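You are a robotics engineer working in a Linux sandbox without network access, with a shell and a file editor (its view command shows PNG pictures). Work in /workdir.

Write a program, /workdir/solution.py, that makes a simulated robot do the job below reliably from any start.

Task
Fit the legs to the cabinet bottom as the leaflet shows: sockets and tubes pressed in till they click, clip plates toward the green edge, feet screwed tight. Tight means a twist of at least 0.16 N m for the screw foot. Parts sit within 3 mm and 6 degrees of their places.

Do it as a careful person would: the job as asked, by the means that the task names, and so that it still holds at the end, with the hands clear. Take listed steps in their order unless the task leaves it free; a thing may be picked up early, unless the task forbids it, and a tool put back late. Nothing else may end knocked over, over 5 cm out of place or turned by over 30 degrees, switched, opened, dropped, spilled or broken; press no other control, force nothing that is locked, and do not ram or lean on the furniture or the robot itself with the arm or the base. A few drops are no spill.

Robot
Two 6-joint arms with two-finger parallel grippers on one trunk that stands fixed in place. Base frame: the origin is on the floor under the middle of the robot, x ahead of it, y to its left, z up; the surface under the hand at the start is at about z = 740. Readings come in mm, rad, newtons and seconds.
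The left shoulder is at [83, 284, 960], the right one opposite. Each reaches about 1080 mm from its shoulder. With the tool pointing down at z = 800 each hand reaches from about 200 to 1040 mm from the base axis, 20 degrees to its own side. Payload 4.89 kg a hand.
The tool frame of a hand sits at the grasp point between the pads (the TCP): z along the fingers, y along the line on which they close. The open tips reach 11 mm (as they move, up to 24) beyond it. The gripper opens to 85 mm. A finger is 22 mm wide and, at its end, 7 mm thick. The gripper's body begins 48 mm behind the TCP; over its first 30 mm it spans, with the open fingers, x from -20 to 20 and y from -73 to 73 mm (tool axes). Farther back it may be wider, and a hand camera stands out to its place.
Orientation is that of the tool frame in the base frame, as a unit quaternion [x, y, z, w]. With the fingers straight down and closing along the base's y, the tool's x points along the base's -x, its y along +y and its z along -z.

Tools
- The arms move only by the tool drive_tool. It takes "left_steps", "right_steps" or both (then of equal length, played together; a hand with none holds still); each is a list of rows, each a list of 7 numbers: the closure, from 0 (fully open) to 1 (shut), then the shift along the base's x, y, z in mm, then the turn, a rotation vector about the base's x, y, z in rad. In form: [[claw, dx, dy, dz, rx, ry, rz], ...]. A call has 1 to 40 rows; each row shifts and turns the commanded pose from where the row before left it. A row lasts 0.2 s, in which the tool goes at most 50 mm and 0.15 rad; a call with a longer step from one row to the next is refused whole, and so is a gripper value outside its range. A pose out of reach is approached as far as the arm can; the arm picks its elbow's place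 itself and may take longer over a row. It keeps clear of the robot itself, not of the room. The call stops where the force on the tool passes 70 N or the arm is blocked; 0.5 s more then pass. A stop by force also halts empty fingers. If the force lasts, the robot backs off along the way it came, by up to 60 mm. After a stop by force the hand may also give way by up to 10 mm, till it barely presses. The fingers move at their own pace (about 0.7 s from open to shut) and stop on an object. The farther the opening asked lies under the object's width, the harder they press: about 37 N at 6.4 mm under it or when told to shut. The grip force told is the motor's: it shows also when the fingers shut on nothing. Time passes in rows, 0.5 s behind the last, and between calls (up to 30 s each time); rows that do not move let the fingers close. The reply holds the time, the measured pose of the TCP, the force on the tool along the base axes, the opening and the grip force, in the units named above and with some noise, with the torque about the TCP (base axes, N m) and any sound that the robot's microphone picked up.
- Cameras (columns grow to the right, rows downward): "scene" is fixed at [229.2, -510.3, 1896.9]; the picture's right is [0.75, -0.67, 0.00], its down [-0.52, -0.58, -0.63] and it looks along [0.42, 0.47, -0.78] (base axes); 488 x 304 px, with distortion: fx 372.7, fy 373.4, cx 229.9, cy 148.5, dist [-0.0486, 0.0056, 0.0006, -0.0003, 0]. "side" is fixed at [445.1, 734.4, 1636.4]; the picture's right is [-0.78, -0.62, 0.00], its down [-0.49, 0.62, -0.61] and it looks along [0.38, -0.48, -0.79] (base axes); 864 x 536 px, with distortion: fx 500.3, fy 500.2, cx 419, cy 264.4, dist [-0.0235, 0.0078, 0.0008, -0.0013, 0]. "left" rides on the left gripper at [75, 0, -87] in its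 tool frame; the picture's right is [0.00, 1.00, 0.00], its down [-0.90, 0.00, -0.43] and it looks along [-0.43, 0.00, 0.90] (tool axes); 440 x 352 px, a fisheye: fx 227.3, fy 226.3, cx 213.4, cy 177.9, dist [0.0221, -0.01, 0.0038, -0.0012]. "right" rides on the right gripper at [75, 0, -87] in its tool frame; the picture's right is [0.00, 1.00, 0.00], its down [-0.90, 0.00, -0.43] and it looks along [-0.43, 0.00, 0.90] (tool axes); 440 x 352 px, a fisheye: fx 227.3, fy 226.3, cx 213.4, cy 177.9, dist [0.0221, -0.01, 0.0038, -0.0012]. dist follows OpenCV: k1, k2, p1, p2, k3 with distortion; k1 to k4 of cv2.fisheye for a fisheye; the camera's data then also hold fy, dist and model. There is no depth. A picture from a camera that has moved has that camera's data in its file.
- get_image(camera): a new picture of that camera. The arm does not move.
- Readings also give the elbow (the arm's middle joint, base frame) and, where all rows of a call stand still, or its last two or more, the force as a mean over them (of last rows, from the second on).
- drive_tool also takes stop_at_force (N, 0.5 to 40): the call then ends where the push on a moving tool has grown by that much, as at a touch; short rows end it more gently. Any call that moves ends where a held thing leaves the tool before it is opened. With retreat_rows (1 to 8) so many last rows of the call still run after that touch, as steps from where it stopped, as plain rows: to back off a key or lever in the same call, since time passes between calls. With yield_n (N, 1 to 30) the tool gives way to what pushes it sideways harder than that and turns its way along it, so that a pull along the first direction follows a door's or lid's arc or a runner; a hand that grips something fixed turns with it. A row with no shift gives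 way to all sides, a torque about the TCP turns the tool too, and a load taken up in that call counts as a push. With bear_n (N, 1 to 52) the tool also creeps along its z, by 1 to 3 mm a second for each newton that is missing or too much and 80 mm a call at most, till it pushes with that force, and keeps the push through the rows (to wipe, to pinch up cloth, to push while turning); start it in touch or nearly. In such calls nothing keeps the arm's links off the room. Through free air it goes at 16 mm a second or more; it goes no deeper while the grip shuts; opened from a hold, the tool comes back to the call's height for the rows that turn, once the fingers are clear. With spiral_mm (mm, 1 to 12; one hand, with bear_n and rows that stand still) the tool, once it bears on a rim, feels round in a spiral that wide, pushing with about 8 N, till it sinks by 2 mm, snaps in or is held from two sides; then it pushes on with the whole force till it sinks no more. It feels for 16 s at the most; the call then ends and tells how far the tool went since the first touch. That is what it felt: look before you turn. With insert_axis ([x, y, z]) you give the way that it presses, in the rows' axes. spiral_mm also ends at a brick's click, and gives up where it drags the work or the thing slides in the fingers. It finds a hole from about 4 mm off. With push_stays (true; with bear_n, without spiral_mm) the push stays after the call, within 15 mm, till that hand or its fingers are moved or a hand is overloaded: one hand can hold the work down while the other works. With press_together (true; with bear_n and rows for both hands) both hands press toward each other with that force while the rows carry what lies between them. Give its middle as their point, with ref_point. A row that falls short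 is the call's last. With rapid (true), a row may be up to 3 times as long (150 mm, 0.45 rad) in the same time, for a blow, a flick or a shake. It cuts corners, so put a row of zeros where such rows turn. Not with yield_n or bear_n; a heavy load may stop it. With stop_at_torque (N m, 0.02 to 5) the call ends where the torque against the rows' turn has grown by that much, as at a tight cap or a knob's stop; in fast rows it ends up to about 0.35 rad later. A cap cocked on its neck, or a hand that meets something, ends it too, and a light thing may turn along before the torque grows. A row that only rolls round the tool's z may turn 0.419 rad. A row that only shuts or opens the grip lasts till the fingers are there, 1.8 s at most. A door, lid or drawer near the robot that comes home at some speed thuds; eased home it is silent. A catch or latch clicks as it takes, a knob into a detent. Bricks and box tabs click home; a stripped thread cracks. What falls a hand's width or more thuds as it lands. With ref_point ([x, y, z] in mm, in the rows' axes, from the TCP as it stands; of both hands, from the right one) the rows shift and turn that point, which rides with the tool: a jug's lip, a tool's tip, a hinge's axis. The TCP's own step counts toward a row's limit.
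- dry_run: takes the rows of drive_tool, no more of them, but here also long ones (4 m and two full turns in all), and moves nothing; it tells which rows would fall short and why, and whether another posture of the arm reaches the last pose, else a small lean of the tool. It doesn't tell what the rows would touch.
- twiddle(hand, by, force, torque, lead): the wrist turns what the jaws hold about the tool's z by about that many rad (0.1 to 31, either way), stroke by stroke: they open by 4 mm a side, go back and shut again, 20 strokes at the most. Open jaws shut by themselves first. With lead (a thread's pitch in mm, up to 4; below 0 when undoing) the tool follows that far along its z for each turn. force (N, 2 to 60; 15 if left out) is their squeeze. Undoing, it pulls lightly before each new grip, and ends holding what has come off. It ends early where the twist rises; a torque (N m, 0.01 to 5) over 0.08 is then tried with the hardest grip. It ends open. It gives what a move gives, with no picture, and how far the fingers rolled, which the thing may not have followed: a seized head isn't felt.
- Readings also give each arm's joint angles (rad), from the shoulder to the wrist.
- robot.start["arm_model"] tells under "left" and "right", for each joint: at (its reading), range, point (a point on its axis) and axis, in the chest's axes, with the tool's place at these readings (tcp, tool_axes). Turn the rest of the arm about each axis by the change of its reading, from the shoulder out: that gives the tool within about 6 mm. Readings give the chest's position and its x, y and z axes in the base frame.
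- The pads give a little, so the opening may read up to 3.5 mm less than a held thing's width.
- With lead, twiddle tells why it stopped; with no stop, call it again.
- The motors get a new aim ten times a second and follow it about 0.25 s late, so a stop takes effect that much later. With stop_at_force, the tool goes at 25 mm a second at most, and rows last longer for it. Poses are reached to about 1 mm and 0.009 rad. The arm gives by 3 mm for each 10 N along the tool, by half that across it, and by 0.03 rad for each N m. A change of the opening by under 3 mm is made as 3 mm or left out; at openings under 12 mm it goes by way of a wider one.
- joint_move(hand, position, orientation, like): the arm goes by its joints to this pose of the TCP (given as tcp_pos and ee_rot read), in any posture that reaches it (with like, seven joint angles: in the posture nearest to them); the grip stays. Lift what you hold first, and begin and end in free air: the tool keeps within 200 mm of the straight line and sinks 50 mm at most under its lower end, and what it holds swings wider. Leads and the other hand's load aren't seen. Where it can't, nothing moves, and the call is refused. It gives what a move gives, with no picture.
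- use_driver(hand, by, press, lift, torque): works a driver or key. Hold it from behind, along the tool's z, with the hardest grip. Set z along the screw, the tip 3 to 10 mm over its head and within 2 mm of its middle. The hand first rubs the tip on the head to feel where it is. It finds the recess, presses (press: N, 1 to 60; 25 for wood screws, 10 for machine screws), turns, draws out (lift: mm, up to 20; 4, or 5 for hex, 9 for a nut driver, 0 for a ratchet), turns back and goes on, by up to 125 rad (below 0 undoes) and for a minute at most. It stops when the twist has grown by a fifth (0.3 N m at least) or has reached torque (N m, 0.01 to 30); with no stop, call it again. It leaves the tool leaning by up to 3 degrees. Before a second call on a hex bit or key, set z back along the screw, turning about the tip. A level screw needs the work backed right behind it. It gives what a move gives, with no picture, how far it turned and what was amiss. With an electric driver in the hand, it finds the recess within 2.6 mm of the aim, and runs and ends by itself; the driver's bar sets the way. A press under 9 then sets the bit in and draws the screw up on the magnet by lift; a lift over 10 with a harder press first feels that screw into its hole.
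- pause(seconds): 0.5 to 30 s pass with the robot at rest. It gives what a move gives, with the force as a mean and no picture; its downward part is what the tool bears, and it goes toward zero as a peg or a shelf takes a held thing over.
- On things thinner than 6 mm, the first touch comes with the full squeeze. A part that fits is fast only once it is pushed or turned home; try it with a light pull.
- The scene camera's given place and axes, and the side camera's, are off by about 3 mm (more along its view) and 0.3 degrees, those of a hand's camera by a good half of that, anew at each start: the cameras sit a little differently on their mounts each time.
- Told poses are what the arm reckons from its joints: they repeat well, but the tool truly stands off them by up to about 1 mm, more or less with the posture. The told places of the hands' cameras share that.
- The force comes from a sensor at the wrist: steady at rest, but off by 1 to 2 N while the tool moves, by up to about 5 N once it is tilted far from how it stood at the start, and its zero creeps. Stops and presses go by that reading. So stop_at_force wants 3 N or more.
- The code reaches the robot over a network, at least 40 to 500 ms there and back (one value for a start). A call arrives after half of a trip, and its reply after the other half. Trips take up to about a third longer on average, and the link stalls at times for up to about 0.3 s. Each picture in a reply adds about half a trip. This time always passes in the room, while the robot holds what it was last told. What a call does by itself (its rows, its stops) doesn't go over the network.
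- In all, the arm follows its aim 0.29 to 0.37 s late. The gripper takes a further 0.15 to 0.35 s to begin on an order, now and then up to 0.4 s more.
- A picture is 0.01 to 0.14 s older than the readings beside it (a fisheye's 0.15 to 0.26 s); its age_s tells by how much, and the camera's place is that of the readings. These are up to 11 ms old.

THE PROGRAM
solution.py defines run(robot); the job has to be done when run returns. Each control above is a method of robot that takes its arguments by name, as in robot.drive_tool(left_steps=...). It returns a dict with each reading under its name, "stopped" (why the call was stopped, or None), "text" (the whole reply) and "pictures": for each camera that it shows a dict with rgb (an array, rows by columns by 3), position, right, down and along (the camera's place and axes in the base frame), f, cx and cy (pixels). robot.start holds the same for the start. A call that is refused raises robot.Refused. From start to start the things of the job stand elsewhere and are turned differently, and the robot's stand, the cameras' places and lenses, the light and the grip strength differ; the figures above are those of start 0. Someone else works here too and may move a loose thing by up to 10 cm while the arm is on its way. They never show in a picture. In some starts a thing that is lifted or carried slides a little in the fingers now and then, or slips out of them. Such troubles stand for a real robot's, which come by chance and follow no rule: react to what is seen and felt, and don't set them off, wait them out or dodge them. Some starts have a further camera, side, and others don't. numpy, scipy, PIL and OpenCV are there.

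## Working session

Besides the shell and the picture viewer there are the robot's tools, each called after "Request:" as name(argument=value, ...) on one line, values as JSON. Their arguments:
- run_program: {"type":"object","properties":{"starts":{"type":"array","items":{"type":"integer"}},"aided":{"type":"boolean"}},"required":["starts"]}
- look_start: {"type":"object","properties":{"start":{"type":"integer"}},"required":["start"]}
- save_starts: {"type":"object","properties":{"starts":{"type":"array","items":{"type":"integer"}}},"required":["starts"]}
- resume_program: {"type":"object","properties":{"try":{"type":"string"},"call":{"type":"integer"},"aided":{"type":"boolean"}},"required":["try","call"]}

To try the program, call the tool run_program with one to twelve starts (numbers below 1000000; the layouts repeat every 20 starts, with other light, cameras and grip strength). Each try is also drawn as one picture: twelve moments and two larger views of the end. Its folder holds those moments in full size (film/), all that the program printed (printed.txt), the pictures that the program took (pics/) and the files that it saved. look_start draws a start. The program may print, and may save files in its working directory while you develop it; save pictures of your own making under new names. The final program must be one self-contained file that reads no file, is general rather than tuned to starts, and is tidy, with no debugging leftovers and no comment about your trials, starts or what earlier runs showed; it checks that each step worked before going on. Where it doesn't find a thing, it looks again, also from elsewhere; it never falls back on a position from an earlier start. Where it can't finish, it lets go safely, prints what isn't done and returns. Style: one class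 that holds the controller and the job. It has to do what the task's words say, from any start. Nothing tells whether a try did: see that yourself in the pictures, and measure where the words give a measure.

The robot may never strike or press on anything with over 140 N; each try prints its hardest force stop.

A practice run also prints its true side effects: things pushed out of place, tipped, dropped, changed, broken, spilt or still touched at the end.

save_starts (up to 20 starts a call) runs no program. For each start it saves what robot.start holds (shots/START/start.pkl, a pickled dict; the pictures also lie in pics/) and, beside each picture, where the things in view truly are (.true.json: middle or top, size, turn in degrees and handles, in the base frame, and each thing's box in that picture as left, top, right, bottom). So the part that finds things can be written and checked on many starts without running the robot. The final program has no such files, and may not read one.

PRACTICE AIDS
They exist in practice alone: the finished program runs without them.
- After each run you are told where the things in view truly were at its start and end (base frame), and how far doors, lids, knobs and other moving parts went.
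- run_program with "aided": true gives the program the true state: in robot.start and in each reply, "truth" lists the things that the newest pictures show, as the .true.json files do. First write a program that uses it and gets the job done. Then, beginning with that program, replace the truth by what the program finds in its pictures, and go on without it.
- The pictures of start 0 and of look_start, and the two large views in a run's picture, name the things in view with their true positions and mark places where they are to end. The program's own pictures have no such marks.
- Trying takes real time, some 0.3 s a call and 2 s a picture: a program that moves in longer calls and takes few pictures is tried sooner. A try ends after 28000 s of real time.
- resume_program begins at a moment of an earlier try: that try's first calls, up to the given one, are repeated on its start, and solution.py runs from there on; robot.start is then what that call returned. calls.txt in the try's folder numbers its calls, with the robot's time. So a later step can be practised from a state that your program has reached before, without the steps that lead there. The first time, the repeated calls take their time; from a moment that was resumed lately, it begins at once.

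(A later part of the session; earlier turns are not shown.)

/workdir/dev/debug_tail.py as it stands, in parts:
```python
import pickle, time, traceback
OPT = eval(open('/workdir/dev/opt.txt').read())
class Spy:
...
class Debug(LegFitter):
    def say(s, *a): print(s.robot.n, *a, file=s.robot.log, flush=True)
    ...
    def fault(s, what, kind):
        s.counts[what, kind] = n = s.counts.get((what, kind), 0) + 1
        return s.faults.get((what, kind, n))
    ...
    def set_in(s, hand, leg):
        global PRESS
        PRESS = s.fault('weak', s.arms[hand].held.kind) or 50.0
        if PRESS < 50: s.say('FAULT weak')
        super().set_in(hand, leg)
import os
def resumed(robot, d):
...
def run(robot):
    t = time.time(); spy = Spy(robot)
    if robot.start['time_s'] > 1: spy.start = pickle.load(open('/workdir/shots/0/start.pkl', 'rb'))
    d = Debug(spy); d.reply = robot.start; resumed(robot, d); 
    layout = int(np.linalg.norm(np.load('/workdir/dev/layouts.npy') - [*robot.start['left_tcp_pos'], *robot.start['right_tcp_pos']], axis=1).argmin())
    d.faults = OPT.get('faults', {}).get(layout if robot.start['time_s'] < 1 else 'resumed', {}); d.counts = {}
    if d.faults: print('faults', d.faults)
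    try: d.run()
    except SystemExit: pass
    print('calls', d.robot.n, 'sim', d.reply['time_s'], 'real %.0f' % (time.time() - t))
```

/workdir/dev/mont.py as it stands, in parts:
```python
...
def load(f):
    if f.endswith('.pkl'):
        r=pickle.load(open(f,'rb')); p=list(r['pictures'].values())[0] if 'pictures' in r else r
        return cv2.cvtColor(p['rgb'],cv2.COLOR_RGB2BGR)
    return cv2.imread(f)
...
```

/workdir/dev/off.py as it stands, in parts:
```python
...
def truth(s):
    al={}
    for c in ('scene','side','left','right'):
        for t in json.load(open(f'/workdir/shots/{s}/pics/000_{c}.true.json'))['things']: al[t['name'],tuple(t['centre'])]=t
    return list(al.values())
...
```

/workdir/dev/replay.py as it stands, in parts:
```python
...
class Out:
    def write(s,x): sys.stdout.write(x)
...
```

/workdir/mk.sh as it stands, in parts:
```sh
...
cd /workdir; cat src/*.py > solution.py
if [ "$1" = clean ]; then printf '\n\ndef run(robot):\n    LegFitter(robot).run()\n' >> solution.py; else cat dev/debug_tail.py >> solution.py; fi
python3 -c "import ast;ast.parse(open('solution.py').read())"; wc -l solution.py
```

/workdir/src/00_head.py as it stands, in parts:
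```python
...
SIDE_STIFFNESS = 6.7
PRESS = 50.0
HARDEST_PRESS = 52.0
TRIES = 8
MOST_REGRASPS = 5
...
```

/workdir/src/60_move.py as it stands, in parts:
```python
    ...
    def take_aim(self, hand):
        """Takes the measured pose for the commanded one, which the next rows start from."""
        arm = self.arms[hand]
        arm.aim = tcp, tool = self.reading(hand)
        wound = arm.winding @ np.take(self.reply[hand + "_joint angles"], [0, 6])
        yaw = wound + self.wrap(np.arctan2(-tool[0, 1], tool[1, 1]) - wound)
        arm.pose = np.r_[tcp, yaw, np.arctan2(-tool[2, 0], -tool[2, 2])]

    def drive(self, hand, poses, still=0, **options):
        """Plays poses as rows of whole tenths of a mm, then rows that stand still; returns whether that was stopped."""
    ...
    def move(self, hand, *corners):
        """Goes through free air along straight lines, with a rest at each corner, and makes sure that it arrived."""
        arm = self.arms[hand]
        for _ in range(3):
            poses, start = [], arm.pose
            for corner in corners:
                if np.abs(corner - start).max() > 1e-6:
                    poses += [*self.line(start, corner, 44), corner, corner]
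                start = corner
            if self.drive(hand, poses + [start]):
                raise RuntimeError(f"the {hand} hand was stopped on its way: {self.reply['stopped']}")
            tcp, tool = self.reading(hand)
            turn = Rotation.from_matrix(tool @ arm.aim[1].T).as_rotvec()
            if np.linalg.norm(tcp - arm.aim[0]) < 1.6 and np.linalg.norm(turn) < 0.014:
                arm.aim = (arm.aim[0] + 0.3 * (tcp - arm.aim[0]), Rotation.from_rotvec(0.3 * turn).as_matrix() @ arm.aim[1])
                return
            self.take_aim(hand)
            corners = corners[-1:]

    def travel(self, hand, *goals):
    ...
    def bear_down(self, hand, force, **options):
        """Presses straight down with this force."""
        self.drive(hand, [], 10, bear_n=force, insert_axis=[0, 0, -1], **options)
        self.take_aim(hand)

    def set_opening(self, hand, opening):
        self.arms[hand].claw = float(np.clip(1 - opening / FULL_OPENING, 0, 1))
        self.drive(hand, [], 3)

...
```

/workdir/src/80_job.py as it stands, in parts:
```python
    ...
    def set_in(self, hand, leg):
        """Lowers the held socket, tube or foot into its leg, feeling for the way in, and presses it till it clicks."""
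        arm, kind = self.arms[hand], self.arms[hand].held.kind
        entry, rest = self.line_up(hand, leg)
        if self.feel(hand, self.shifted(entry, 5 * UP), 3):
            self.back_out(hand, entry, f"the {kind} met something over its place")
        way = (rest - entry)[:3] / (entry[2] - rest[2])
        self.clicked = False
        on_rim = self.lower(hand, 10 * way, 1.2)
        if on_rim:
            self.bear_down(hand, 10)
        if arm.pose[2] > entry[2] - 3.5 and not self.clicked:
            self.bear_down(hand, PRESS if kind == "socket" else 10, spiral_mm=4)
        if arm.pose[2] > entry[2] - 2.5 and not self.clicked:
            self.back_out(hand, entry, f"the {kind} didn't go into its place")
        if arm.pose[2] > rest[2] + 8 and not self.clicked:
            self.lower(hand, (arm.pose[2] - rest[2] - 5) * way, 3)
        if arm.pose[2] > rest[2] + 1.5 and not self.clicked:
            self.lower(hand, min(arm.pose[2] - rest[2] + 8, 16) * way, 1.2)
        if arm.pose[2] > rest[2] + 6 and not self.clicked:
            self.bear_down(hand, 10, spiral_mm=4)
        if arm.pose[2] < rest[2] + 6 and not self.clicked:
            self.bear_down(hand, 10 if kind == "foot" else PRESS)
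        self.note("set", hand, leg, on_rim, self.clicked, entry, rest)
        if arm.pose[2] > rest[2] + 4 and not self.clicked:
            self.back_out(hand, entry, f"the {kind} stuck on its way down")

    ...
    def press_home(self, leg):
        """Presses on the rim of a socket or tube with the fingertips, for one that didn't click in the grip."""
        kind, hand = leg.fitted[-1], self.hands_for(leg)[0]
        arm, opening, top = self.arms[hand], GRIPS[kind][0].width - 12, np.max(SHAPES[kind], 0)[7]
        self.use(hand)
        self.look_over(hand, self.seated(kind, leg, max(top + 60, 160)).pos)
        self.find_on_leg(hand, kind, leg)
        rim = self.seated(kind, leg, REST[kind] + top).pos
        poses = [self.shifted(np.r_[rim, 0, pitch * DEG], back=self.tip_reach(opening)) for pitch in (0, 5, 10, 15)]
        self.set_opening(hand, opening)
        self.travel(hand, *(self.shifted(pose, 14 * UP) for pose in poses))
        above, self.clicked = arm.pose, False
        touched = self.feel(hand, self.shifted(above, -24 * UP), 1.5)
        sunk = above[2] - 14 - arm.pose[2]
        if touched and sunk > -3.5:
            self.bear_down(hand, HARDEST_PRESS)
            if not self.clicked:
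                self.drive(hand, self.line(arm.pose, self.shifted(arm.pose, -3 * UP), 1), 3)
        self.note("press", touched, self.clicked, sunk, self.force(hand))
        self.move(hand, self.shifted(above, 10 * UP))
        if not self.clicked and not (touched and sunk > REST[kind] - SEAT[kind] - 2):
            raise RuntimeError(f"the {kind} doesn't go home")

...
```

```bash
cd /workdir; cat > /tmp/sub.py <<'EOF'
def sub(p,a,b):
    p='/workdir/'+p; s=open(p).read(); assert s.count(a)==1,(p,a,s.count(a)); open(p,'w').write(s.replace(a,b))
EOF
python3 - <<'EOF'
import sys; sys.path.insert(0,'/tmp'); sys.path.insert(0,'/workdir/dev')
from sub import sub
sub('src/60_move.py','''            if self.drive(hand, poses + [start]):
''','''            if self.drive(hand, poses + [start]) and "left the tool" not in self.reply["text"]:
''')
sub('src/60_move.py','''            if np.linalg.norm(tcp - arm.aim[0]) < 1.6 and np.linalg.norm(turn) < 0.014:
                arm.aim = (arm.aim[0] + 0.3 * (tcp - arm.aim[0]), Rotation.from_rotvec(0.3 * turn).as_matrix() @ arm.aim[1])
                return
            self.take_aim(hand)
            corners = corners[-1:]
''','''            miss = tcp - arm.aim[0]
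            if not self.reply["stopped"]:
                if np.linalg.norm(miss) < 1.6 and np.linalg.norm(turn) < 0.014:
                    arm.aim = arm.aim[0] + 0.3 * miss, Rotation.from_rotvec(0.3 * turn).as_matrix() @ arm.aim[1]
                    return
                self.take_aim(hand)
                corners = corners[-1:]
''')
sub('src/60_move.py','''    def set_opening(self''','''    def snap_in(self, hand):
        """Presses down, ever harder, till there is a click."""
        for force in PRESSES:
            if not self.clicked:
                self.bear_down(hand, force)

    def set_opening(self''')
sub('src/00_head.py','''PRESS = 50.0
HARDEST_PRESS = 52.0
''','''PRESSES = (28.0, 52.0)
''')
sub('src/80_job.py','''            self.bear_down(hand, PRESS if kind == "socket" else 10, spiral_mm=4)''','''            self.bear_down(hand, PRESSES[0] if kind == "socket" else 10, spiral_mm=4)''')
sub('src/80_job.py','''        if arm.pose[2] < rest[2] + 6 and not self.clicked:
            self.bear_down(hand, 10 if kind == "foot" else PRESS)
''','''        if kind == "foot":
            self.bear_down(hand, 10)
        elif arm.pose[2] < rest[2] + 6:
            self.snap_in(hand)
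''')
sub('src/80_job.py','''        if touched and sunk > -3.5:
            self.bear_down(hand, HARDEST_PRESS)
''','''        if touched and kind == "socket" and sunk < -3.5:
            leg.fitted.pop()
        elif touched:
            self.snap_in(hand)
''')
sub('dev/debug_tail.py','''        global PRESS
        PRESS = s.fault('weak', s.arms[hand].held.kind) or 50.0
        if PRESS < 50: s.say('FAULT weak')
        super().set_in(hand, leg)
''','''        global PRESSES
        keep = PRESSES; weak = s.fault('weak', s.arms[hand].held.kind)
        if weak: s.say('FAULT weak'); PRESSES = (weak,)
        try: super().set_in(hand, leg)
        finally: PRESSES = keep
''')
from off import truth
import pickle
pickle.dump([[q['centre'] for q in truth(s) if 'panel' not in q['name']] for s in range(20)],open('/workdir/dev/layouts.pkl','wb'))
sub('dev/debug_tail.py','''    layout = int(np.linalg.norm(np.load('/workdir/dev/layouts.npy') - [*robot.start['left_tcp_pos'], *robot.start['right_tcp_pos']], axis=1).argmin())
''','''    layout = int(np.argmax([sum(np.linalg.norm(np.subtract(c, q['centre'])) < 2 for c in L for q in robot.start.get('truth', [])) for L in pickle.load(open('/workdir/dev/layouts.pkl', 'rb'))]))
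''')
open('/workdir/dev/opt.txt','w').write('''{'faults': {
0: {('drop','socket',2): .6, ('drop','socket',4): .3, ('weak','tube',1): 12},
1: {('drop','tube',1): .5, ('drop','tube',5): .7},
2: {('drop','clip',1): .5, ('drop','clip',3): .7},
3: {('drop','foot',1): .5, ('drop','foot',4): .7},
4: {('drop','tube',2): .3, ('drop','tube',4): .2, ('weak','socket',3): 11},
5: {('drop','socket',1): 1, ('drop','tube',3): 1, ('drop','clip',1): 1, ('drop','foot',1): 1},
6: {('drop','tube',1): .85, ('drop','clip',2): .3, ('drop','foot',3): .3},
7: {('drop','socket',3): .8, ('drop','tube',4): .4, ('drop','foot',2): .85},
8: {('drop','tube',3): .5, ('drop','clip',2): .85, ('weak','tube',5): 12},
9: {('drop','socket',1): .4, ('drop','tube',2): .6, ('drop','clip',1): .2},
}}''')
EOF
./mk.sh; grep -n "def move" -A22 src/60_move.py
```

```text
1704 solution.py
44:    def move(self, hand, *corners):
45-        """Goes through free air along straight lines, with a rest at each corner, and makes sure that it arrived."""
46-        arm = self.arms[hand]
47-        for _ in range(3):
48-            poses, start = [], arm.pose
49-            for corner in corners:
50-                if np.abs(corner - start).max() > 1e-6:
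51-                    poses += [*self.line(start, corner, 44), corner, corner]
52-                start = corner
53-            if self.drive(hand, poses + [start]) and "left the tool" not in self.reply["text"]:
54-                raise RuntimeError(f"the {hand} hand was stopped on its way: {self.reply['stopped']}")
55-            tcp, tool = self.reading(hand)
56-            turn = Rotation.from_matrix(tool @ arm.aim[1].T).as_rotvec()
57-            miss = tcp - arm.aim[0]
58-            if not self.reply["stopped"]:
59-                if np.linalg.norm(miss) < 1.6 and np.linalg.norm(turn) < 0.014:
60-                    arm.aim = arm.aim[0] + 0.3 * miss, Rotation.from_rotvec(0.3 * turn).as_matrix() @ arm.aim[1]
61-                    return
62-                self.take_aim(hand)
63-                corners = corners[-1:]
64-
65-    def travel(self, hand, *goals):
66-        """Goes to the first of these poses that there is a clear way to."""
```

Request:
run_program(starts=[60,61,62,63,64,65,66,67,68,69], aided=true)

```text
start 60: the program ran to its end; ended at 2052 s after 738 calls; force stops 0; side effects: none; picture: runs/024_start60/film.png
truly, at the start (base frame, mm): kickboard clip middle [968.0, 532.0, 749.0], turned -88.0 degrees; kickboard clip middle [864.0, -144.0, 749.0], turned -79.0 degrees; peg socket middle [774.0, 475.0, 760.0], turned -91.0 degrees; leg tube middle [971.0, 435.0, 802.0], turned -89.0 degrees; screw foot middle [684.0, 480.0, 760.0], turned -69.0 degrees; peg socket middle [767.0, -133.0, 760.0], turned -99.0 degrees; leg tube middle [940.0, -131.0, 802.0], turned -124.0 degrees; screw foot middle [658.0, -148.0, 760.0], turned -100.0 degrees; peg socket middle [758.0, 618.0, 760.0], turned -83.0 degrees;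 leg tube middle [843.0, 612.0, 802.0], turned -128.0 degrees; screw foot middle [668.0, 584.0, 760.0], turned -74.0 degrees; peg socket middle [765.0, -257.0, 760.0], turned -101.0 degrees; leg tube middle [852.0, -272.0, 802.0], turned -93.0 degrees; screw foot middle [648.0, -256.0, 760.0], turned -88.0 degrees
truly, at the end (base frame, mm): kickboard clip middle [708.0, 365.0, 797.0], turned -87.0 degrees; kickboard clip middle [708.0, -15.0, 797.0], turned -90.0 degrees; peg socket middle [878.0, 365.0, 768.0], turned -90.0 degrees; leg tube middle [878.0, 365.0, 826.0], turned -89.0 degrees; screw foot middle [878.0, 365.0, 888.0], turned -51.0 degrees; peg socket middle [878.0, -15.0, 768.0], turned -90.0 degrees; leg tube middle [878.0, -15.0, 826.0], turned -114.0 degrees; screw foot middle [878.0, -15.0, 888.0], turned -73.0 degrees; peg socket middle [714.0, 365.0, 768.0], turned 90.0 degrees; leg tube middle [714.0, 365.0, 826.0], turned -128.0 degrees; screw foot middle [714.0, 365.0, 888.0], turned -64.0 degrees; peg socket middle [714.0, -15.0, 768.0], turned 0.0 degrees; leg tube middle [714.0, -15.0, 826.0], turned -23.0 degrees; screw foot middle [714.0, -15.0, 888.0], turned -17.0 degrees
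faults {('drop', 'socket', 2): 0.6, ('drop', 'socket', 4): 0.3, ('weak', 'tube', 1): 12}
Setback: the socket slipped out of the left hand
  at call 62
Setback: no socket is seen on the front left leg
  at call 67
Setback: the socket slipped out of the right hand
  at call 169
Setback: no socket is seen on the rear right leg
  at call 174
Setback: a clip isn't where it was
  at call 377
Setback: no clip is seen on the front right leg
  at call 708
All legs are fitted.
calls 738 sim 2052.1 real 2383

start 61: the program ran to its end; ended at 1948 s after 688 calls; force stops 0; side effects: none; picture: runs/024_start61/film.png
truly, at the start (base frame, mm): kickboard clip middle [859.0, 554.0, 749.0], turned -115.0 degrees; kickboard clip middle [877.0, -158.0, 749.0], turned -53.0 degrees; peg socket middle [752.0, 511.0, 760.0], turned -90.0 degrees; leg tube middle [935.0, 474.0, 802.0], turned -68.0 degrees; screw foot middle [633.0, 480.0, 760.0], turned -77.0 degrees; peg socket middle [770.0, -145.0, 760.0], turned -114.0 degrees; leg tube middle [979.0, -70.0, 802.0], turned -103.0 degrees; screw foot middle [641.0, -121.0, 760.0], turned -85.0 degrees; peg socket middle [715.0, 615.0, 760.0], turned -85.0 degrees; leg tube middle [1013.0, 471.0, 802.0], turned -73.0 degrees; screw foot middle [629.0, 613.0, 760.0], turned -109.0 degrees; peg socket middle [838.0, -280.0, 760.0], turned -86.0 degrees; leg tube middle [938.0, -228.0, 802.0], turned -71.0 degrees; screw foot middle [655.0, -234.0, 760.0], turned -86.0 degrees; cabinet bottom panel middle [794.0, 175.0, 749.0], turned -90.0 degrees
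truly, at the end (base frame, mm): kickboard clip middle [709.0, 366.0, 797.0], turned -91.0 degrees; kickboard clip middle [702.0, -14.0, 797.0], turned -88.0 degrees; peg socket middle [879.0, 363.0, 768.0], turned -91.0 degrees; leg tube middle [879.0, 363.0, 826.0], turned -172.0 degrees; screw foot middle [879.0, 363.0, 888.0], turned -66.0 degrees; peg socket middle [872.0, -17.0, 768.0], turned -91.0 degrees; leg tube middle [708.0, -14.0, 826.0], turned 87.0 degrees; screw foot middle [872.0, -17.0, 888.0], turned -68.0 degrees; peg socket middle [715.0, 366.0, 768.0], turned -91.0 degrees; leg tube middle [715.0, 366.0, 826.0], turned -44.0 degrees; screw foot middle [715.0, 366.0, 888.0], turned -102.0 degrees; peg socket middle [708.0, -14.0, 768.0], turned -1.0 degrees; leg tube middle [872.0, -17.0, 826.0], turned 1.0 degrees; screw foot middle [708.0, -14.0, 888.0], turned -46.0 degrees
faults {('drop', 'tube', 1): 0.5, ('drop', 'tube', 5): 0.7}
Setback: the tube slipped out of the left hand
  at call 138
Setback: no tube is seen on the rear left leg
  at call 143
Setback: the tube slipped out of the right hand
  at call 279
Setback: no tube is seen on the front right leg
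  at call 284
All legs are fitted.
calls 688 sim 1948.0 real 2560

start 62: the program ran to its end; ended at 1875 s after 693 calls; force stops 0; side effects: none; picture: runs/024_start62/film.png
truly, at the start (base frame, mm): kickboard clip middle [864.0, 473.0, 749.0], turned -102.0 degrees; kickboard clip middle [860.0, -203.0, 749.0], turned -37.0 degrees; peg socket middle [737.0, 474.0, 760.0], turned -90.0 degrees; leg tube middle [954.0, 525.0, 802.0], turned -72.0 degrees; screw foot middle [639.0, 513.0, 760.0], turned -104.0 degrees; peg socket middle [771.0, -135.0, 760.0], turned -90.0 degrees; leg tube middle [898.0, -121.0, 802.0], turned -86.0 degrees; screw foot middle [693.0, -149.0, 760.0], turned -83.0 degrees; peg socket middle [848.0, 637.0, 760.0], turned -127.0 degrees; leg tube middle [1010.0, 606.0, 802.0], turned -120.0 degrees; screw foot middle [691.0, 614.0, 760.0], turned -101.0 degrees; peg socket middle [759.0, -243.0, 760.0], turned -40.0 degrees; leg tube middle [1020.0, -220.0, 802.0], turned -79.0 degrees; screw foot middle [629.0, -241.0, 760.0], turned -64.0 degrees; cabinet bottom panel middle [794.0, 175.0, 749.0], turned -90.0 degrees
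truly, at the end (base frame, mm): kickboard clip middle [708.0, 359.0, 797.0], turned -89.0 degrees; kickboard clip middle [713.0, -21.0, 797.0], turned 92.0 degrees; peg socket middle [878.0, 362.0, 768.0], turned -89.0 degrees; leg tube middle [878.0, 362.0, 826.0], turned -68.0 degrees; screw foot middle [878.0, 362.0, 888.0], turned -98.0 degrees; peg socket middle [884.0, -18.0, 768.0], turned -89.0 degrees; leg tube middle [884.0, -18.0, 826.0], turned -74.0 degrees; screw foot middle [884.0, -18.0, 888.0], turned -56.0 degrees; peg socket middle [714.0, 359.0, 768.0], turned -89.0 degrees; leg tube middle [714.0, 359.0, 826.0], turned -120.0 degrees; screw foot middle [714.0, 359.0, 888.0], turned -93.0 degrees; peg socket middle [720.0, -21.0, 768.0], turned 1.0 degrees; leg tube middle [720.0, -21.0, 826.0], turned -28.0 degrees; screw foot middle [720.0, -21.0, 888.0], turned 6.0 degrees
faults {('drop', 'clip', 1): 0.5, ('drop', 'clip', 3): 0.7}
Setback: the clip slipped out of the left hand
  at call 218
Setback: no clip is seen on the front left leg
  at call 223
Setback: the clip slipped out of the right hand
  at call 298
Setback: no clip is seen on the front right leg
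  at call 303
Setback: the clip slipped out of the right hand
  at call 339
Setback: no clip is seen on the front right leg
  at call 663
All legs are fitted.
calls 693 sim 1874.6 real 2266

start 63: the program ran to its end; ended at 1826 s after 688 calls; force stops 5, the hardest at 440 N; side effects: lg panel is still touched; pressed on leg table with the arm or base; picture: runs/024_start63/film.png
truly, at the start (base frame, mm): kickboard clip middle [841.0, 470.0, 749.0], turned -88.0 degrees; kickboard clip middle [978.0, -60.0, 749.0], turned -50.0 degrees; peg socket middle [768.0, 503.0, 760.0], turned -94.0 degrees; leg tube middle [930.0, 513.0, 802.0], turned -107.0 degrees; screw foot middle [663.0, 499.0, 760.0], turned -108.0 degrees; peg socket middle [754.0, -155.0, 760.0], turned -100.0 degrees; leg tube middle [1027.0, -138.0, 802.0], turned -97.0 degrees; screw foot middle [667.0, -121.0, 760.0], turned -89.0 degrees; peg socket middle [770.0, 590.0, 760.0], turned -94.0 degrees; leg tube middle [839.0, 647.0, 802.0], turned -119.0 degrees; screw foot middle [690.0, 599.0, 760.0], turned -85.0 degrees; peg socket middle [823.0, -275.0, 760.0], turned -93.0 degrees; leg tube middle [937.0, -189.0, 802.0], turned -75.0 degrees; screw foot middle [633.0, -252.0, 760.0], turned -90.0 degrees; cabinet bottom panel middle [794.0, 175.0, 749.0], turned -90.0 degrees
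truly, at the end (base frame, mm): kickboard clip middle [758.0, 350.0, 797.0], turned -90.0 degrees; kickboard clip middle [780.0, -31.0, 797.0], turned -73.0 degrees; peg socket middle [929.0, 360.0, 768.0], turned -87.0 degrees; leg tube middle [929.0, 360.0, 826.0], turned -104.0 degrees; screw foot middle [765.0, 351.0, 888.0], turned -133.0 degrees; peg socket middle [950.0, -19.0, 768.0], turned -87.0 degrees; leg tube middle [787.0, -29.0, 826.0], turned -84.0 degrees; screw foot middle [883.0, 171.0, 783.0], turned 168.0 degrees; peg socket middle [765.0, 351.0, 768.0], turned -87.0 degrees; leg tube middle [765.0, 351.0, 826.0], turned -116.0 degrees; screw foot middle [929.0, 360.0, 888.0], turned -72.0 degrees; peg socket middle [787.0, -29.0, 768.0], turned 3.0 degrees; leg tube middle [950.0, -19.0, 826.0], turned -22.0 degrees; screw foot middle [633.0, -252.0, 760.0], turned -90.0 degrees; cabinet bottom panel middle [857.0, 166.0, 749.0], turned -87.0 degrees; leg leaflet middle [1094.0, 270.0, 873.0], turned -86.0 degrees
t call 636
Setback: row 1 steps farther than a row can; nothing moved
  at call 640
Setback: the right hand has no clear way
  at call 640
Setback: the right hand has no clear way
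  at call 640
Setback: row 1 steps farther than a row can; nothing moved
  at call 644
Setback: the right hand has no clear way
  at call 644
Setback: the right hand has no clear way
  at call 644
Setback: row 1 steps farther than a row can; nothing moved
  at call 648
Setback: the right hand has no clear way
  at call 648
Setback: the right hand has no clear way
  at call 648
Setback: row 1 steps farther than a row can; nothing moved
  at call 652
Setback: the right hand has no clear way
  at call 652
Setback: the right hand has no clear way
  at call 652
Setback: row 1 steps farther than a row can; nothing moved
  at call 656
Setback: the right hand has no clear way
  at call 656
Setback: the right hand has no clear way
  at call 656
Setback: row 1 steps farther than a row can; nothing moved
  at call 660
Setback: the right hand has no clear way
  at call 660
Setback: the right hand has no clear way
  at call 660
Setback: row 1 steps farther than a row can; nothing moved
  at call 664
Setback: the right hand has no clear way
  at call 664
Setback: the right hand has no clear way
  at call 664
Setback: row 1 steps farther than a row can; nothing moved
  at call 668
Setback: the right hand has no clear way
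  at call 668
Setback: the right hand has no clear way
  at call 668
Setback: row 1 steps farther than a row can; nothing moved
  at call 672
Setback: the right hand has no clear way
  at call 672
Setback: the right hand has no clear way
  at call 672
Setback: row 1 steps farther than a row can; nothing moved
  at call 676
Setback: the right hand has no clear way
  at call 676
Setback: the right hand has no clear way
  at call 676
Setback: row 1 steps farther than a row can; nothing moved
  at call 680
Setback: the right hand has no clear way
  at call 680
Setback: the right hand has no clear way
  at call 680
Setback: row 1 steps farther than a row can; nothing moved
  at call 684
Setback: the right hand has no clear way
  at call 684
Setback: the right hand has no clear way
  at call 684
Setback: row 1 steps farther than a row can; nothing moved
  at call 688
Setback: the right hand has no clear way
  at call 688
Setback: the right hand has no clear way
  at call 688
Not done: front left clip, front right clip, rear right foot, front right foot
calls 688 sim 1826.2 real 2625

start 64: the program ran to its end; ended at 2254 s after 859 calls; force stops 0; side effects: none; picture: runs/024_start64/film.png
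truly, at the start (base frame, mm): kickboard clip middle [945.0, 477.0, 749.0], turned -81.0 degrees; kickboard clip middle [906.0, -201.0, 749.0], turned -37.0 degrees; peg socket middle [719.0, 492.0, 760.0], turned -89.0 degrees; leg tube middle [925.0, 539.0, 802.0], turned -86.0 degrees; screw foot middle [637.0, 476.0, 760.0], turned -101.0 degrees; peg socket middle [763.0, -142.0, 760.0], turned -112.0 degrees; leg tube middle [976.0, -99.0, 802.0], turned -59.0 degrees; screw foot middle [676.0, -143.0, 760.0], turned -92.0 degrees; peg socket middle [742.0, 604.0, 760.0], turned -120.0 degrees; leg tube middle [927.0, 635.0, 802.0], turned -77.0 degrees; screw foot middle [648.0, 613.0, 760.0], turned -72.0 degrees; peg socket middle [720.0, -269.0, 760.0], turned -96.0 degrees; leg tube middle [1038.0, -148.0, 802.0], turned -70.0 degrees; screw foot middle [642.0, -275.0, 760.0], turned -91.0 degrees; cabinet bottom panel middle [794.0, 175.0, 749.0], turned -90.0 degrees
truly, at the end (base frame, mm): kickboard clip middle [709.0, 365.0, 797.0], turned -90.0 degrees; kickboard clip middle [904.0, -202.0, 749.0], turned -37.0 degrees; peg socket middle [879.0, 364.0, 768.0], turned -90.0 degrees; leg tube middle [879.0, 364.0, 826.0], turned -87.0 degrees; screw foot middle [879.0, 364.0, 888.0], turned -92.0 degrees; peg socket middle [878.0, -16.0, 768.0], turned -90.0 degrees; leg tube middle [878.0, -16.0, 826.0], turned -178.0 degrees; screw foot middle [878.0, -16.0, 888.0], turned -66.0 degrees; peg socket middle [715.0, 365.0, 768.0], turned -90.0 degrees; leg tube middle [715.0, 365.0, 826.0], turned 50.0 degrees; screw foot middle [715.0, 365.0, 888.0], turned -66.0 degrees; peg socket middle [714.0, -15.0, 768.0], turned 0.0 degrees; leg tube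 middle [1102.0, -176.0, 757.0], turned -119.0 degrees; screw foot middle [642.0, -275.0, 760.0], turned -91.0 degrees
faults {('drop', 'tube', 2): 0.3, ('drop', 'tube', 4): 0.2, ('weak', 'socket', 3): 11}
Setback: the tube slipped out of the left hand
  at call 170
Setback: no tube is seen on the front left leg
  at call 175
Setback: the tube slipped out of the right hand
  at call 272
Setback: no tube is seen on the rear right leg
  at call 277
Setback: no hand can take a tube
  at call 398
Setback: no hand can take a tube
  at call 426
Setback: no hand can take a tube
  at call 452
Setback: no hand can take a tube
  at call 480
Setback: no hand can take a tube
  at call 506
Setback: no hand can take a tube
  at call 532
Setback: no hand can take a tube
  at call 558
Setback: no hand can take a tube
  at call 586
Not done: front right tube, front right clip, front right foot
calls 859 sim 2254.2 real 2278

start 65: the program ran to its end; ended at 1108 s after 394 calls; force stops 0; side effects: none; picture: runs/024_start65/film.png
truly, at the start (base frame, mm): kickboard clip middle [869.0, 590.0, 749.0], turned -118.0 degrees; kickboard clip middle [826.0, -198.0, 749.0], turned -87.0 degrees; peg socket middle [777.0, 508.0, 760.0], turned -91.0 degrees; leg tube middle [937.0, 495.0, 802.0], turned -113.0 degrees; screw foot middle [630.0, 506.0, 760.0], turned -105.0 degrees; peg socket middle [777.0, -131.0, 760.0], turned -93.0 degrees; leg tube middle [974.0, -122.0, 802.0], turned -96.0 degrees; screw foot middle [621.0, -166.0, 760.0], turned -95.0 degrees; peg socket middle [778.0, 623.0, 760.0], turned -95.0 degrees; leg tube middle [1009.0, 598.0, 802.0], turned -115.0 degrees; screw foot middle [666.0, 603.0, 760.0], turned -90.0 degrees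; peg socket middle [823.0, -289.0, 760.0], turned -108.0 degrees; leg tube middle [924.0, -192.0, 802.0], turned -74.0 degrees; screw foot middle [643.0, -251.0, 760.0], turned -118.0 degrees; cabinet bottom panel middle [794.0, 175.0, 749.0], turned -90.0 degrees
truly, at the end (base frame, mm): kickboard clip middle [577.0, -95.0, 749.0], turned -131.0 degrees; kickboard clip middle [685.0, -75.0, 797.0], turned -89.0 degrees; peg socket middle [691.0, -75.0, 768.0], turned 87.0 degrees; leg tube middle [937.0, 495.0, 802.0], turned -113.0 degrees; screw foot middle [630.0, 506.0, 760.0], turned -105.0 degrees; peg socket middle [855.0, -83.0, 768.0], turned 177.0 degrees; leg tube middle [691.0, -75.0, 826.0], turned -89.0 degrees; screw foot middle [855.0, -83.0, 888.0], turned -65.0 degrees; peg socket middle [778.0, 623.0, 760.0], turned -95.0 degrees; leg tube middle [1009.0, 598.0, 802.0], turned -115.0 degrees; screw foot middle [666.0, 603.0, 760.0], turned -90.0 degrees; peg socket middle [823.0, -289.0, 760.0], turned -108.0 degrees; leg tube middle [855.0, -83.0, 826.0], turned -17.0 degrees; screw foot middle [691.0, -75.0, 888.0], turned -51.0 degrees
faults {('drop', 'socket', 1): 1, ('drop', 'tube', 3): 1, ('drop', 'clip', 1): 1, ('drop', 'foot', 1): 1}
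Setback: the rear left leg's place isn't seen where it was
  at call 54
Setback: the rear left leg's place isn't seen where it was
  at call 62
Setback: the socket doesn't go on as it is held
  at call 62
Setback: the right hand has no clear way
  at call 91
Setback: the right hand has no clear way
  at call 93
Setback: the right hand has no clear way
  at call 93
Setback: the right hand has no clear way
  at call 95
Setback: the right hand has no clear way
  at call 95
Setback: the right hand has no clear way
  at call 97
Setback: the right hand has no clear way
  at call 97
Setback: the right hand has no clear way
  at call 99
Setback: the right hand has no clear way
  at call 99
Setback: the right hand has no clear way
  at call 101
Setback: the right hand has no clear way
  at call 101
Setback: the right hand has no clear way
  at call 103
Setback: the right hand has no clear way
  at call 103
Setback: the right hand has no clear way
  at call 105
Setback: the right hand has no clear way
  at call 105
Setback: the right hand has no clear way
  at call 107
Setback: the right hand has no clear way
  at call 107
Setback: the right hand has no clear way
  at call 109
Setback: the right hand has no clear way
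  at call 109
Setback: the right hand has no clear way
  at call 111
Setback: the right hand has no clear way
  at call 111
Setback: the right hand has no clear way
  at call 113
Setback: the right hand has no clear way
  at call 113
Setback: the right hand has no clear way
  at call 115
Setback: the right hand has no clear way
  at call 115
Setback: the right hand has no clear way
  at call 117
Setback: the right hand has no clear way
  at call 117
Setback: the right hand has no clear way
  at call 119
Setback: the right hand has no clear way
  at call 119
Setback: the right hand has no clear way
  at call 121
Setback: the clip slipped out of the left hand
  at call 216
Setback: no clip is seen on the front right leg
  at call 222
Setback: the foot slipped out of the right hand
  at call 296
Not done: rear left socket, front left socket, rear left tube, front left tube, front left clip, rear left foot, front left foot
calls 394 sim 1108.0 real 1163

start 66: the program ran to its end; ended at 2428 s after 790 calls; force stops 0; side effects: none; picture: runs/024_start66/film.png
truly, at the start (base frame, mm): kickboard clip middle [868.0, 487.0, 749.0], turned -89.0 degrees; kickboard clip middle [822.0, -122.0, 749.0], turned -72.0 degrees; peg socket middle [771.0, 510.0, 760.0], turned -85.0 degrees; leg tube middle [968.0, 500.0, 802.0], turned -65.0 degrees; screw foot middle [685.0, 495.0, 760.0], turned -122.0 degrees; peg socket middle [741.0, -141.0, 760.0], turned -85.0 degrees; leg tube middle [1031.0, -124.0, 802.0], turned -79.0 degrees; screw foot middle [655.0, -134.0, 760.0], turned -68.0 degrees; peg socket middle [840.0, 623.0, 760.0], turned -91.0 degrees; leg tube middle [915.0, 633.0, 802.0], turned -58.0 degrees; screw foot middle [687.0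, 620.0, 760.0], turned -66.0 degrees; peg socket middle [750.0, -275.0, 760.0], turned -69.0 degrees; leg tube middle [951.0, -202.0, 802.0], turned -56.0 degrees; screw foot middle [643.0, -227.0, 760.0], turned -111.0 degrees; cabinet bottom panel middle [794.0, 175.0, 749.0], turned -90.0 degrees
truly, at the end (base frame, mm): kickboard clip middle [704.0, 363.0, 797.0], turned -91.0 degrees; kickboard clip middle [705.0, -18.0, 797.0], turned 91.0 degrees; peg socket middle [874.0, 363.0, 768.0], turned -90.0 degrees; leg tube middle [710.0, 362.0, 826.0], turned -147.0 degrees; screw foot middle [874.0, 363.0, 888.0], turned -112.0 degrees; peg socket middle [875.0, -17.0, 768.0], turned -90.0 degrees; leg tube middle [711.0, -18.0, 826.0], turned -69.0 degrees; screw foot middle [875.0, -17.0, 888.0], turned -49.0 degrees; peg socket middle [710.0, 362.0, 768.0], turned -90.0 degrees; leg tube middle [874.0, 363.0, 826.0], turned -57.0 degrees; screw foot middle [710.0, 362.0, 888.0], turned -56.0 degrees; peg socket middle [711.0, -18.0, 768.0], turned 0.0 degrees; leg tube middle [875.0, -17.0, 826.0], turned -15.0 degrees; screw foot middle [711.0, -18.0, 888.0], turned -83.0 degrees
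faults {('drop', 'tube', 1): 0.85, ('drop', 'clip', 2): 0.3, ('drop', 'foot', 3): 0.3}
Setback: the tube slipped out of the left hand
  at call 144
Setback: no tube is seen on the rear left leg
  at call 149
Setback: a clip isn't where it was
  at call 324
Setback: the clip slipped out of the right hand
  at call 362
Setback: no clip is seen on the front right leg
  at call 367
Setback: the foot slipped out of the right hand
  at call 575
Setback: no foot is seen on the rear right leg
  at call 580
Setback: no clip is seen on the front right leg
  at call 760
All legs are fitted.
calls 790 sim 2428.1 real 2846

start 67: the program ran to its end; ended at 2656 s after 886 calls; force stops 0; side effects: lg tube0 on the floor; lg foot2 on the floor; picture: runs/024_start67/film.png
truly, at the start (base frame, mm): kickboard clip middle [846.0, 489.0, 749.0], turned -106.0 degrees; kickboard clip middle [796.0, -223.0, 749.0], turned -61.0 degrees; peg socket middle [762.0, 498.0, 760.0], turned -91.0 degrees; leg tube middle [928.0, 479.0, 802.0], turned -89.0 degrees; screw foot middle [684.0, 510.0, 760.0], turned -76.0 degrees; peg socket middle [768.0, -135.0, 760.0], turned -78.0 degrees; leg tube middle [1030.0, -105.0, 802.0], turned -127.0 degrees; screw foot middle [628.0, -161.0, 760.0], turned -84.0 degrees; peg socket middle [779.0, 631.0, 760.0], turned -80.0 degrees; leg tube middle [951.0, 565.0, 802.0], turned -125.0 degrees; screw foot middle [666.0, 607.0, 760.0], turned -73.0 degrees; peg socket middle [875.0, -276.0, 760.0], turned -98.0 degrees; leg tube middle [954.0, -277.0, 802.0], turned -98.0 degrees; screw foot middle [626.0, -238.0, 760.0], turned -88.0 degrees; cabinet bottom panel middle [794.0, 175.0, 749.0], turned -90.0 degrees
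truly, at the end (base frame, mm): 
faults {('drop', 'socket', 3): 0.8, ('drop', 'tube', 4): 0.4, ('drop', 'foot', 2): 0.85}
Setback: the tube slipped out of the left hand
  at call 142
Setback: no tube is seen on the rear left leg
  at call 147
Setback: the tube slipped out of the left hand
  at call 183
Setback: no tube is seen on the rear left leg
  at call 188
Setback: the tube slipped out of the left hand
  at call 283
Setback: no tube is seen on the front left leg
  at call 288
Setback: no tube is in sight
  at call 355
Setback: no tube is in sight
  at call 383
Setback: no tube is in sight
  at call 409
Setback: no tube is in sight
  at call 437
Setback: no tube is in sight
  at call 463
Setback: no tube is in sight
  at call 489
Setback: no tube is in sight
  at call 515
Setback: no tube is in sight
  at call 543
Setback: the jaws didn't close on the clip
  at call 580
Setback: the foot slipped out of the left hand
  at call 698
Setback: no foot is seen on the front left leg
  at call 703
Not done: front right tube, front right clip, front right foot
calls 886 sim 2656.1 real 2580

start 68: the program ran to its end; ended at 2111 s after 743 calls; force stops 0; side effects: lg clip1 on the floor; picture: runs/024_start68/film.png
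truly, at the start (base frame, mm): kickboard clip middle [857.0, 544.0, 749.0], turned -129.0 degrees; kickboard clip middle [927.0, -214.0, 749.0], turned -60.0 degrees; peg socket middle [763.0, 492.0, 760.0], turned -65.0 degrees; leg tube middle [890.0, 479.0, 802.0], turned -87.0 degrees; screw foot middle [662.0, 508.0, 760.0], turned -94.0 degrees; peg socket middle [747.0, -153.0, 760.0], turned -95.0 degrees; leg tube middle [857.0, -120.0, 802.0], turned -93.0 degrees; screw foot middle [641.0, -132.0, 760.0], turned -90.0 degrees; peg socket middle [844.0, 628.0, 760.0], turned -86.0 degrees; leg tube middle [1025.0, 572.0, 802.0], turned -85.0 degrees; screw foot middle [656.0, 602.0, 760.0], turned -94.0 degrees; peg socket middle [741.0, -255.0, 760.0], turned -109.0 degrees; leg tube middle [1024.0, -119.0, 802.0], turned -92.0 degrees; screw foot middle [625.0, -236.0, 760.0], turned -105.0 degrees; cabinet bottom panel middle [794.0, 175.0, 749.0], turned -90.0 degrees
truly, at the end (base frame, mm): kickboard clip middle [708.0, 359.0, 797.0], turned -90.0 degrees; kickboard clip middle [302.0, 468.0, 23.0], turned -52.0 degrees; peg socket middle [878.0, 357.0, 768.0], turned -91.0 degrees; leg tube middle [878.0, 357.0, 826.0], turned -87.0 degrees; screw foot middle [878.0, 357.0, 888.0], turned -87.0 degrees; peg socket middle [874.0, -23.0, 768.0], turned -91.0 degrees; leg tube middle [874.0, -23.0, 826.0], turned -85.0 degrees; screw foot middle [874.0, -23.0, 888.0], turned -69.0 degrees; peg socket middle [714.0, 359.0, 768.0], turned -91.0 degrees; leg tube middle [714.0, 359.0, 826.0], turned -98.0 degrees; screw foot middle [714.0, 359.0, 888.0], turned -87.0 degrees; peg socket middle [710.0, -21.0, 768.0], turned -91.0 degrees; leg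 tube middle [710.0, -21.0, 826.0], turned -80.0 degrees; screw foot middle [625.0, -236.0, 760.0], turned -105.0 degrees
faults {('drop', 'tube', 3): 0.5, ('drop', 'clip', 2): 0.85, ('weak', 'tube', 5): 12}
Setback: the tube slipped out of the right hand
  at call 180
Setback: no tube is seen on the rear right leg
  at call 185
Setback: the clip slipped out of the right hand
  at call 311
Setback: no clip is seen on the front right leg
  at call 316
Setback: no hand can take a clip
  at call 342
Setback: the clip isn't where it was
  at call 373
Setback: the clip isn't where it was
  at call 404
Setback: no clip is in sight
  at call 430
Setback: no hand can take a clip
  at call 456
Setback: no hand can take a clip
  at call 482
Setback: the clip isn't where it was
  at call 515
Not done: front right clip, front right foot
calls 743 sim 2110.9 real 2344

start 69: the program ran to its end; ended at 2389 s after 762 calls; force stops 1, the hardest at 85 N; side effects: none; picture: runs/024_start69/film.png
truly, at the start (base frame, mm): kickboard clip middle [935.0, 516.0, 749.0], turned -125.0 degrees; kickboard clip middle [853.0, -191.0, 749.0], turned -60.0 degrees; peg socket middle [759.0, 490.0, 760.0], turned -86.0 degrees; leg tube middle [1051.0, 429.0, 802.0], turned -107.0 degrees; screw foot middle [663.0, 469.0, 760.0], turned -92.0 degrees; peg socket middle [762.0, -136.0, 760.0], turned -102.0 degrees; leg tube middle [881.0, -117.0, 802.0], turned -55.0 degrees; screw foot middle [656.0, -130.0, 760.0], turned -76.0 degrees; peg socket middle [845.0, 627.0, 760.0], turned -73.0 degrees; leg tube middle [1022.0, 553.0, 802.0], turned -67.0 degrees; screw foot middle [665.0, 603.0, 760.0], turned -72.0 degrees; peg socket middle [775.0, -282.0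, 760.0], turned -68.0 degrees; leg tube middle [890.0, -267.0, 802.0], turned -90.0 degrees; screw foot middle [675.0, -260.0, 760.0], turned -78.0 degrees
truly, at the end (base frame, mm): kickboard clip middle [713.0, 364.0, 797.0], turned 88.0 degrees; kickboard clip middle [705.0, -16.0, 797.0], turned -92.0 degrees; peg socket middle [883.0, 360.0, 768.0], turned -91.0 degrees; leg tube middle [719.0, 363.0, 826.0], turned 158.0 degrees; screw foot middle [883.0, 360.0, 888.0], turned -84.0 degrees; peg socket middle [875.0, -20.0, 768.0], turned -91.0 degrees; leg tube middle [875.0, -20.0, 826.0], turned -46.0 degrees; screw foot middle [875.0, -20.0, 888.0], turned -61.0 degrees; peg socket middle [719.0, 363.0, 768.0], turned -91.0 degrees; leg tube middle [883.0, 360.0, 826.0], turned -68.0 degrees; screw foot middle [719.0, 363.0, 888.0], turned -62.0 degrees; peg socket middle [711.0, -16.0, 768.0], turned -1.0 degrees; leg tube middle [711.0, -16.0, 826.0], turned 9.0 degrees; screw foot middle [711.0, -16.0, 888.0], turned 10.0 degrees
faults {('drop', 'socket', 1): 0.4, ('drop', 'tube', 2): 0.6, ('drop', 'clip', 1): 0.2}
Setback: the socket slipped out of the left hand
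  at call 43
Setback: no socket is seen on the rear left leg
  at call 48
Setback: the tube slipped out of the left hand
  at call 188
Setback: no tube is seen on the front left leg
  at call 193
Setback: the clip slipped out of the left hand
  at call 332
Setback: no clip is seen on the front left leg
  at call 346
Setback: no clip is seen on the front left leg
  at call 375
Setback: no clip is seen on the front left leg
  at call 728
All legs are fitted.
calls 762 sim 2388.8 real 2834
```

```bash
cd /workdir; cat > dev/show.sh <<'EOF'
#!/bin/sh
awk -v a=$2 -v b=$3 '$1>=a && $1<=b' /workdir/runs/$1/calls.log | sed "s/{'stop_at_force': \([0-9.]*\)}/saf\1/; s/stopped in row/stop row/; s/the force on the tool/force/" | cut -c1-${4:-190}; echo
EOF
chmod +x dev/show.sh; grep -E '^[0-9]+ (SETBACK|FAULT|PUT|SURVEY|PICK)' runs/024_start63/calls.log | awk '$1>280 && $1<560' | cut -c1-230 | head -40; grep -n "passed its limit\|blocked" runs/024_start63/calls.log | cut -c1-200 | head
```

```text
281 PICK foot left w 56 [0. 0.] share 0.76 moved [ 0.4 -0.1 -0. ] err [-0.   1.  -0.8] yaw -0.0 tilt 0.0/0
286 FAULT drop foot [771. 432. 947.]
288 SETBACK the foot slipped out of the left hand
293 SETBACK no foot is seen on the rear left leg
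318 SURVEY [794.5 174.8 759.2] [ 570. -420. 1275.  775.] [('f', 689, 600, 0.85), ('f', 669, -122, 0.77), ('f', 635, -251, 0.71), ('f', 766, 535, 0.72, 'FALLEN')]
324 PICK foot left w 40 [-9. 50.] share 0.83 moved [ 0.7 -0.6  2.1] err [-0.3  0.6  0.6] yaw -0.0 tilt 177.6/180
331 PUT left [-165.  -65.] [ 0.    0.   -1.71  0.    0.  ] err [ 53.  220.9  24.3] yaw -0.0 tilt 62.4/0
356 SURVEY [794.4 174.8 759.2] [ 570. -420. 1275.  775.] [('f', 689, 600, 0.82), ('f', 669, -122, 0.78), ('f', 635, -252, 0.72), ('f', 704, 95, 0.53, 'FALLEN')]
362 PICK foot left w 56 [ 14. -15.] share 0.86 moved [-0.6  1.1  1.3] err [0.4 0.7 1.1] yaw 0.0 tilt 76.7/75
368 PUT left [-30.   61.9] [0.   0.   0.21 0.   0.  ] err [-2.3 -0.8 -3.6] yaw -0.0 tilt 0.5/75
393 SURVEY [794.4 174.8 759.2] [ 570. -420. 1275.  775.] [('f', 689, 600, 0.83), ('f', 669, -122, 0.79), ('f', 635, -251, 0.73), ('f', 723, 97, 0.67)]
399 PICK foot left w 56 [0. 0.] share 0.75 moved [ 1.   0.1 -0. ] err [ 0.1  1.  -0.8] yaw -0.0 tilt 0.0/0
456 PICK foot left w 56 [0. 0.] share 0.87 moved [-1.2  2.4 -0.6] err [0.3 1.  0.2] yaw 0.0 tilt 0.0/0
511 PICK foot right w 56 [ 0. 10.] share 0.85 moved [-0.9 -0.  -0.1] err [ 0.8 -0.6  0.4] yaw -0.0 tilt 0.0/0
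516 FAULT drop foot [814. -46. 946.]
518 SETBACK the foot slipped out of the right hand
523 SETBACK no foot is seen on the rear right leg
549 SURVEY [795.  175.8 758.7] [ 570. -420. 1275.  775.] [('f', 635, -252, 0.76), ('f', 808, 63, 0.75, 'FALLEN')]
554 PICK foot right w 40 [-22.  55.] share 0.89 moved [ 0.2  0.3 -0.8] err [ 1.  -0.8  0.7] yaw -0.0 tilt 177.6/180
543:566 1587.4 r 3  [752.2, 104.6, 778.2] [139.6, 63.0, -1.9] F [28.1, -2.9, -54.1] T 0.46 w 71.2 0.1 ['stopped in row 2 (right hand): the force on the tool passed its limit at 38']
544:567 1590.0 r 5  [851.4, 81.7, 822.0] [97.8, 58.3, -34.7] F [7.2, 0.1, 6.0] T -0.48 w 70.0 0.0 ['the right forearm leant on something, up to 389 N', 'hardest press of base, trunk or arm so far: 308
545:567 SETBACK the right hand was stopped on its way: stopped in row 1 (right hand): the force on the tool passed its limit at 440 N (the readings are from after the stop); the commanded pose is now 
549:570 1597.8 r 2  [836.6, 84.4, 786.8] [77.1, 59.5, -54.1] F [141.5, 148.5, -20.0] T -21.05 w 74.0 0.1 ['hardest press of base, trunk or arm so far: 308 N', 'stopped in row 2 (right hand): the force
550:571 1599.5 r 3  [848.9, 35.6, 798.9] [49.3, 58.0, -75.4] F [43.4, 22.9, -23.9] T -4.51 w 78.5 2.0 ['hardest press of base, trunk or arm so far: 308 N', 'stopped in row 1 (right hand): the force on
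555:574 1610.4 r 2  [854.3, 31.7, 810.2] [45.6, 46.0, -78.5] F [4.7, 3.9, 16.5] T -1.43 w 83.5 1.8 ['hardest press of base, trunk or arm so far: 308 N', 'stopped in row 1 (right hand): the force on th
```

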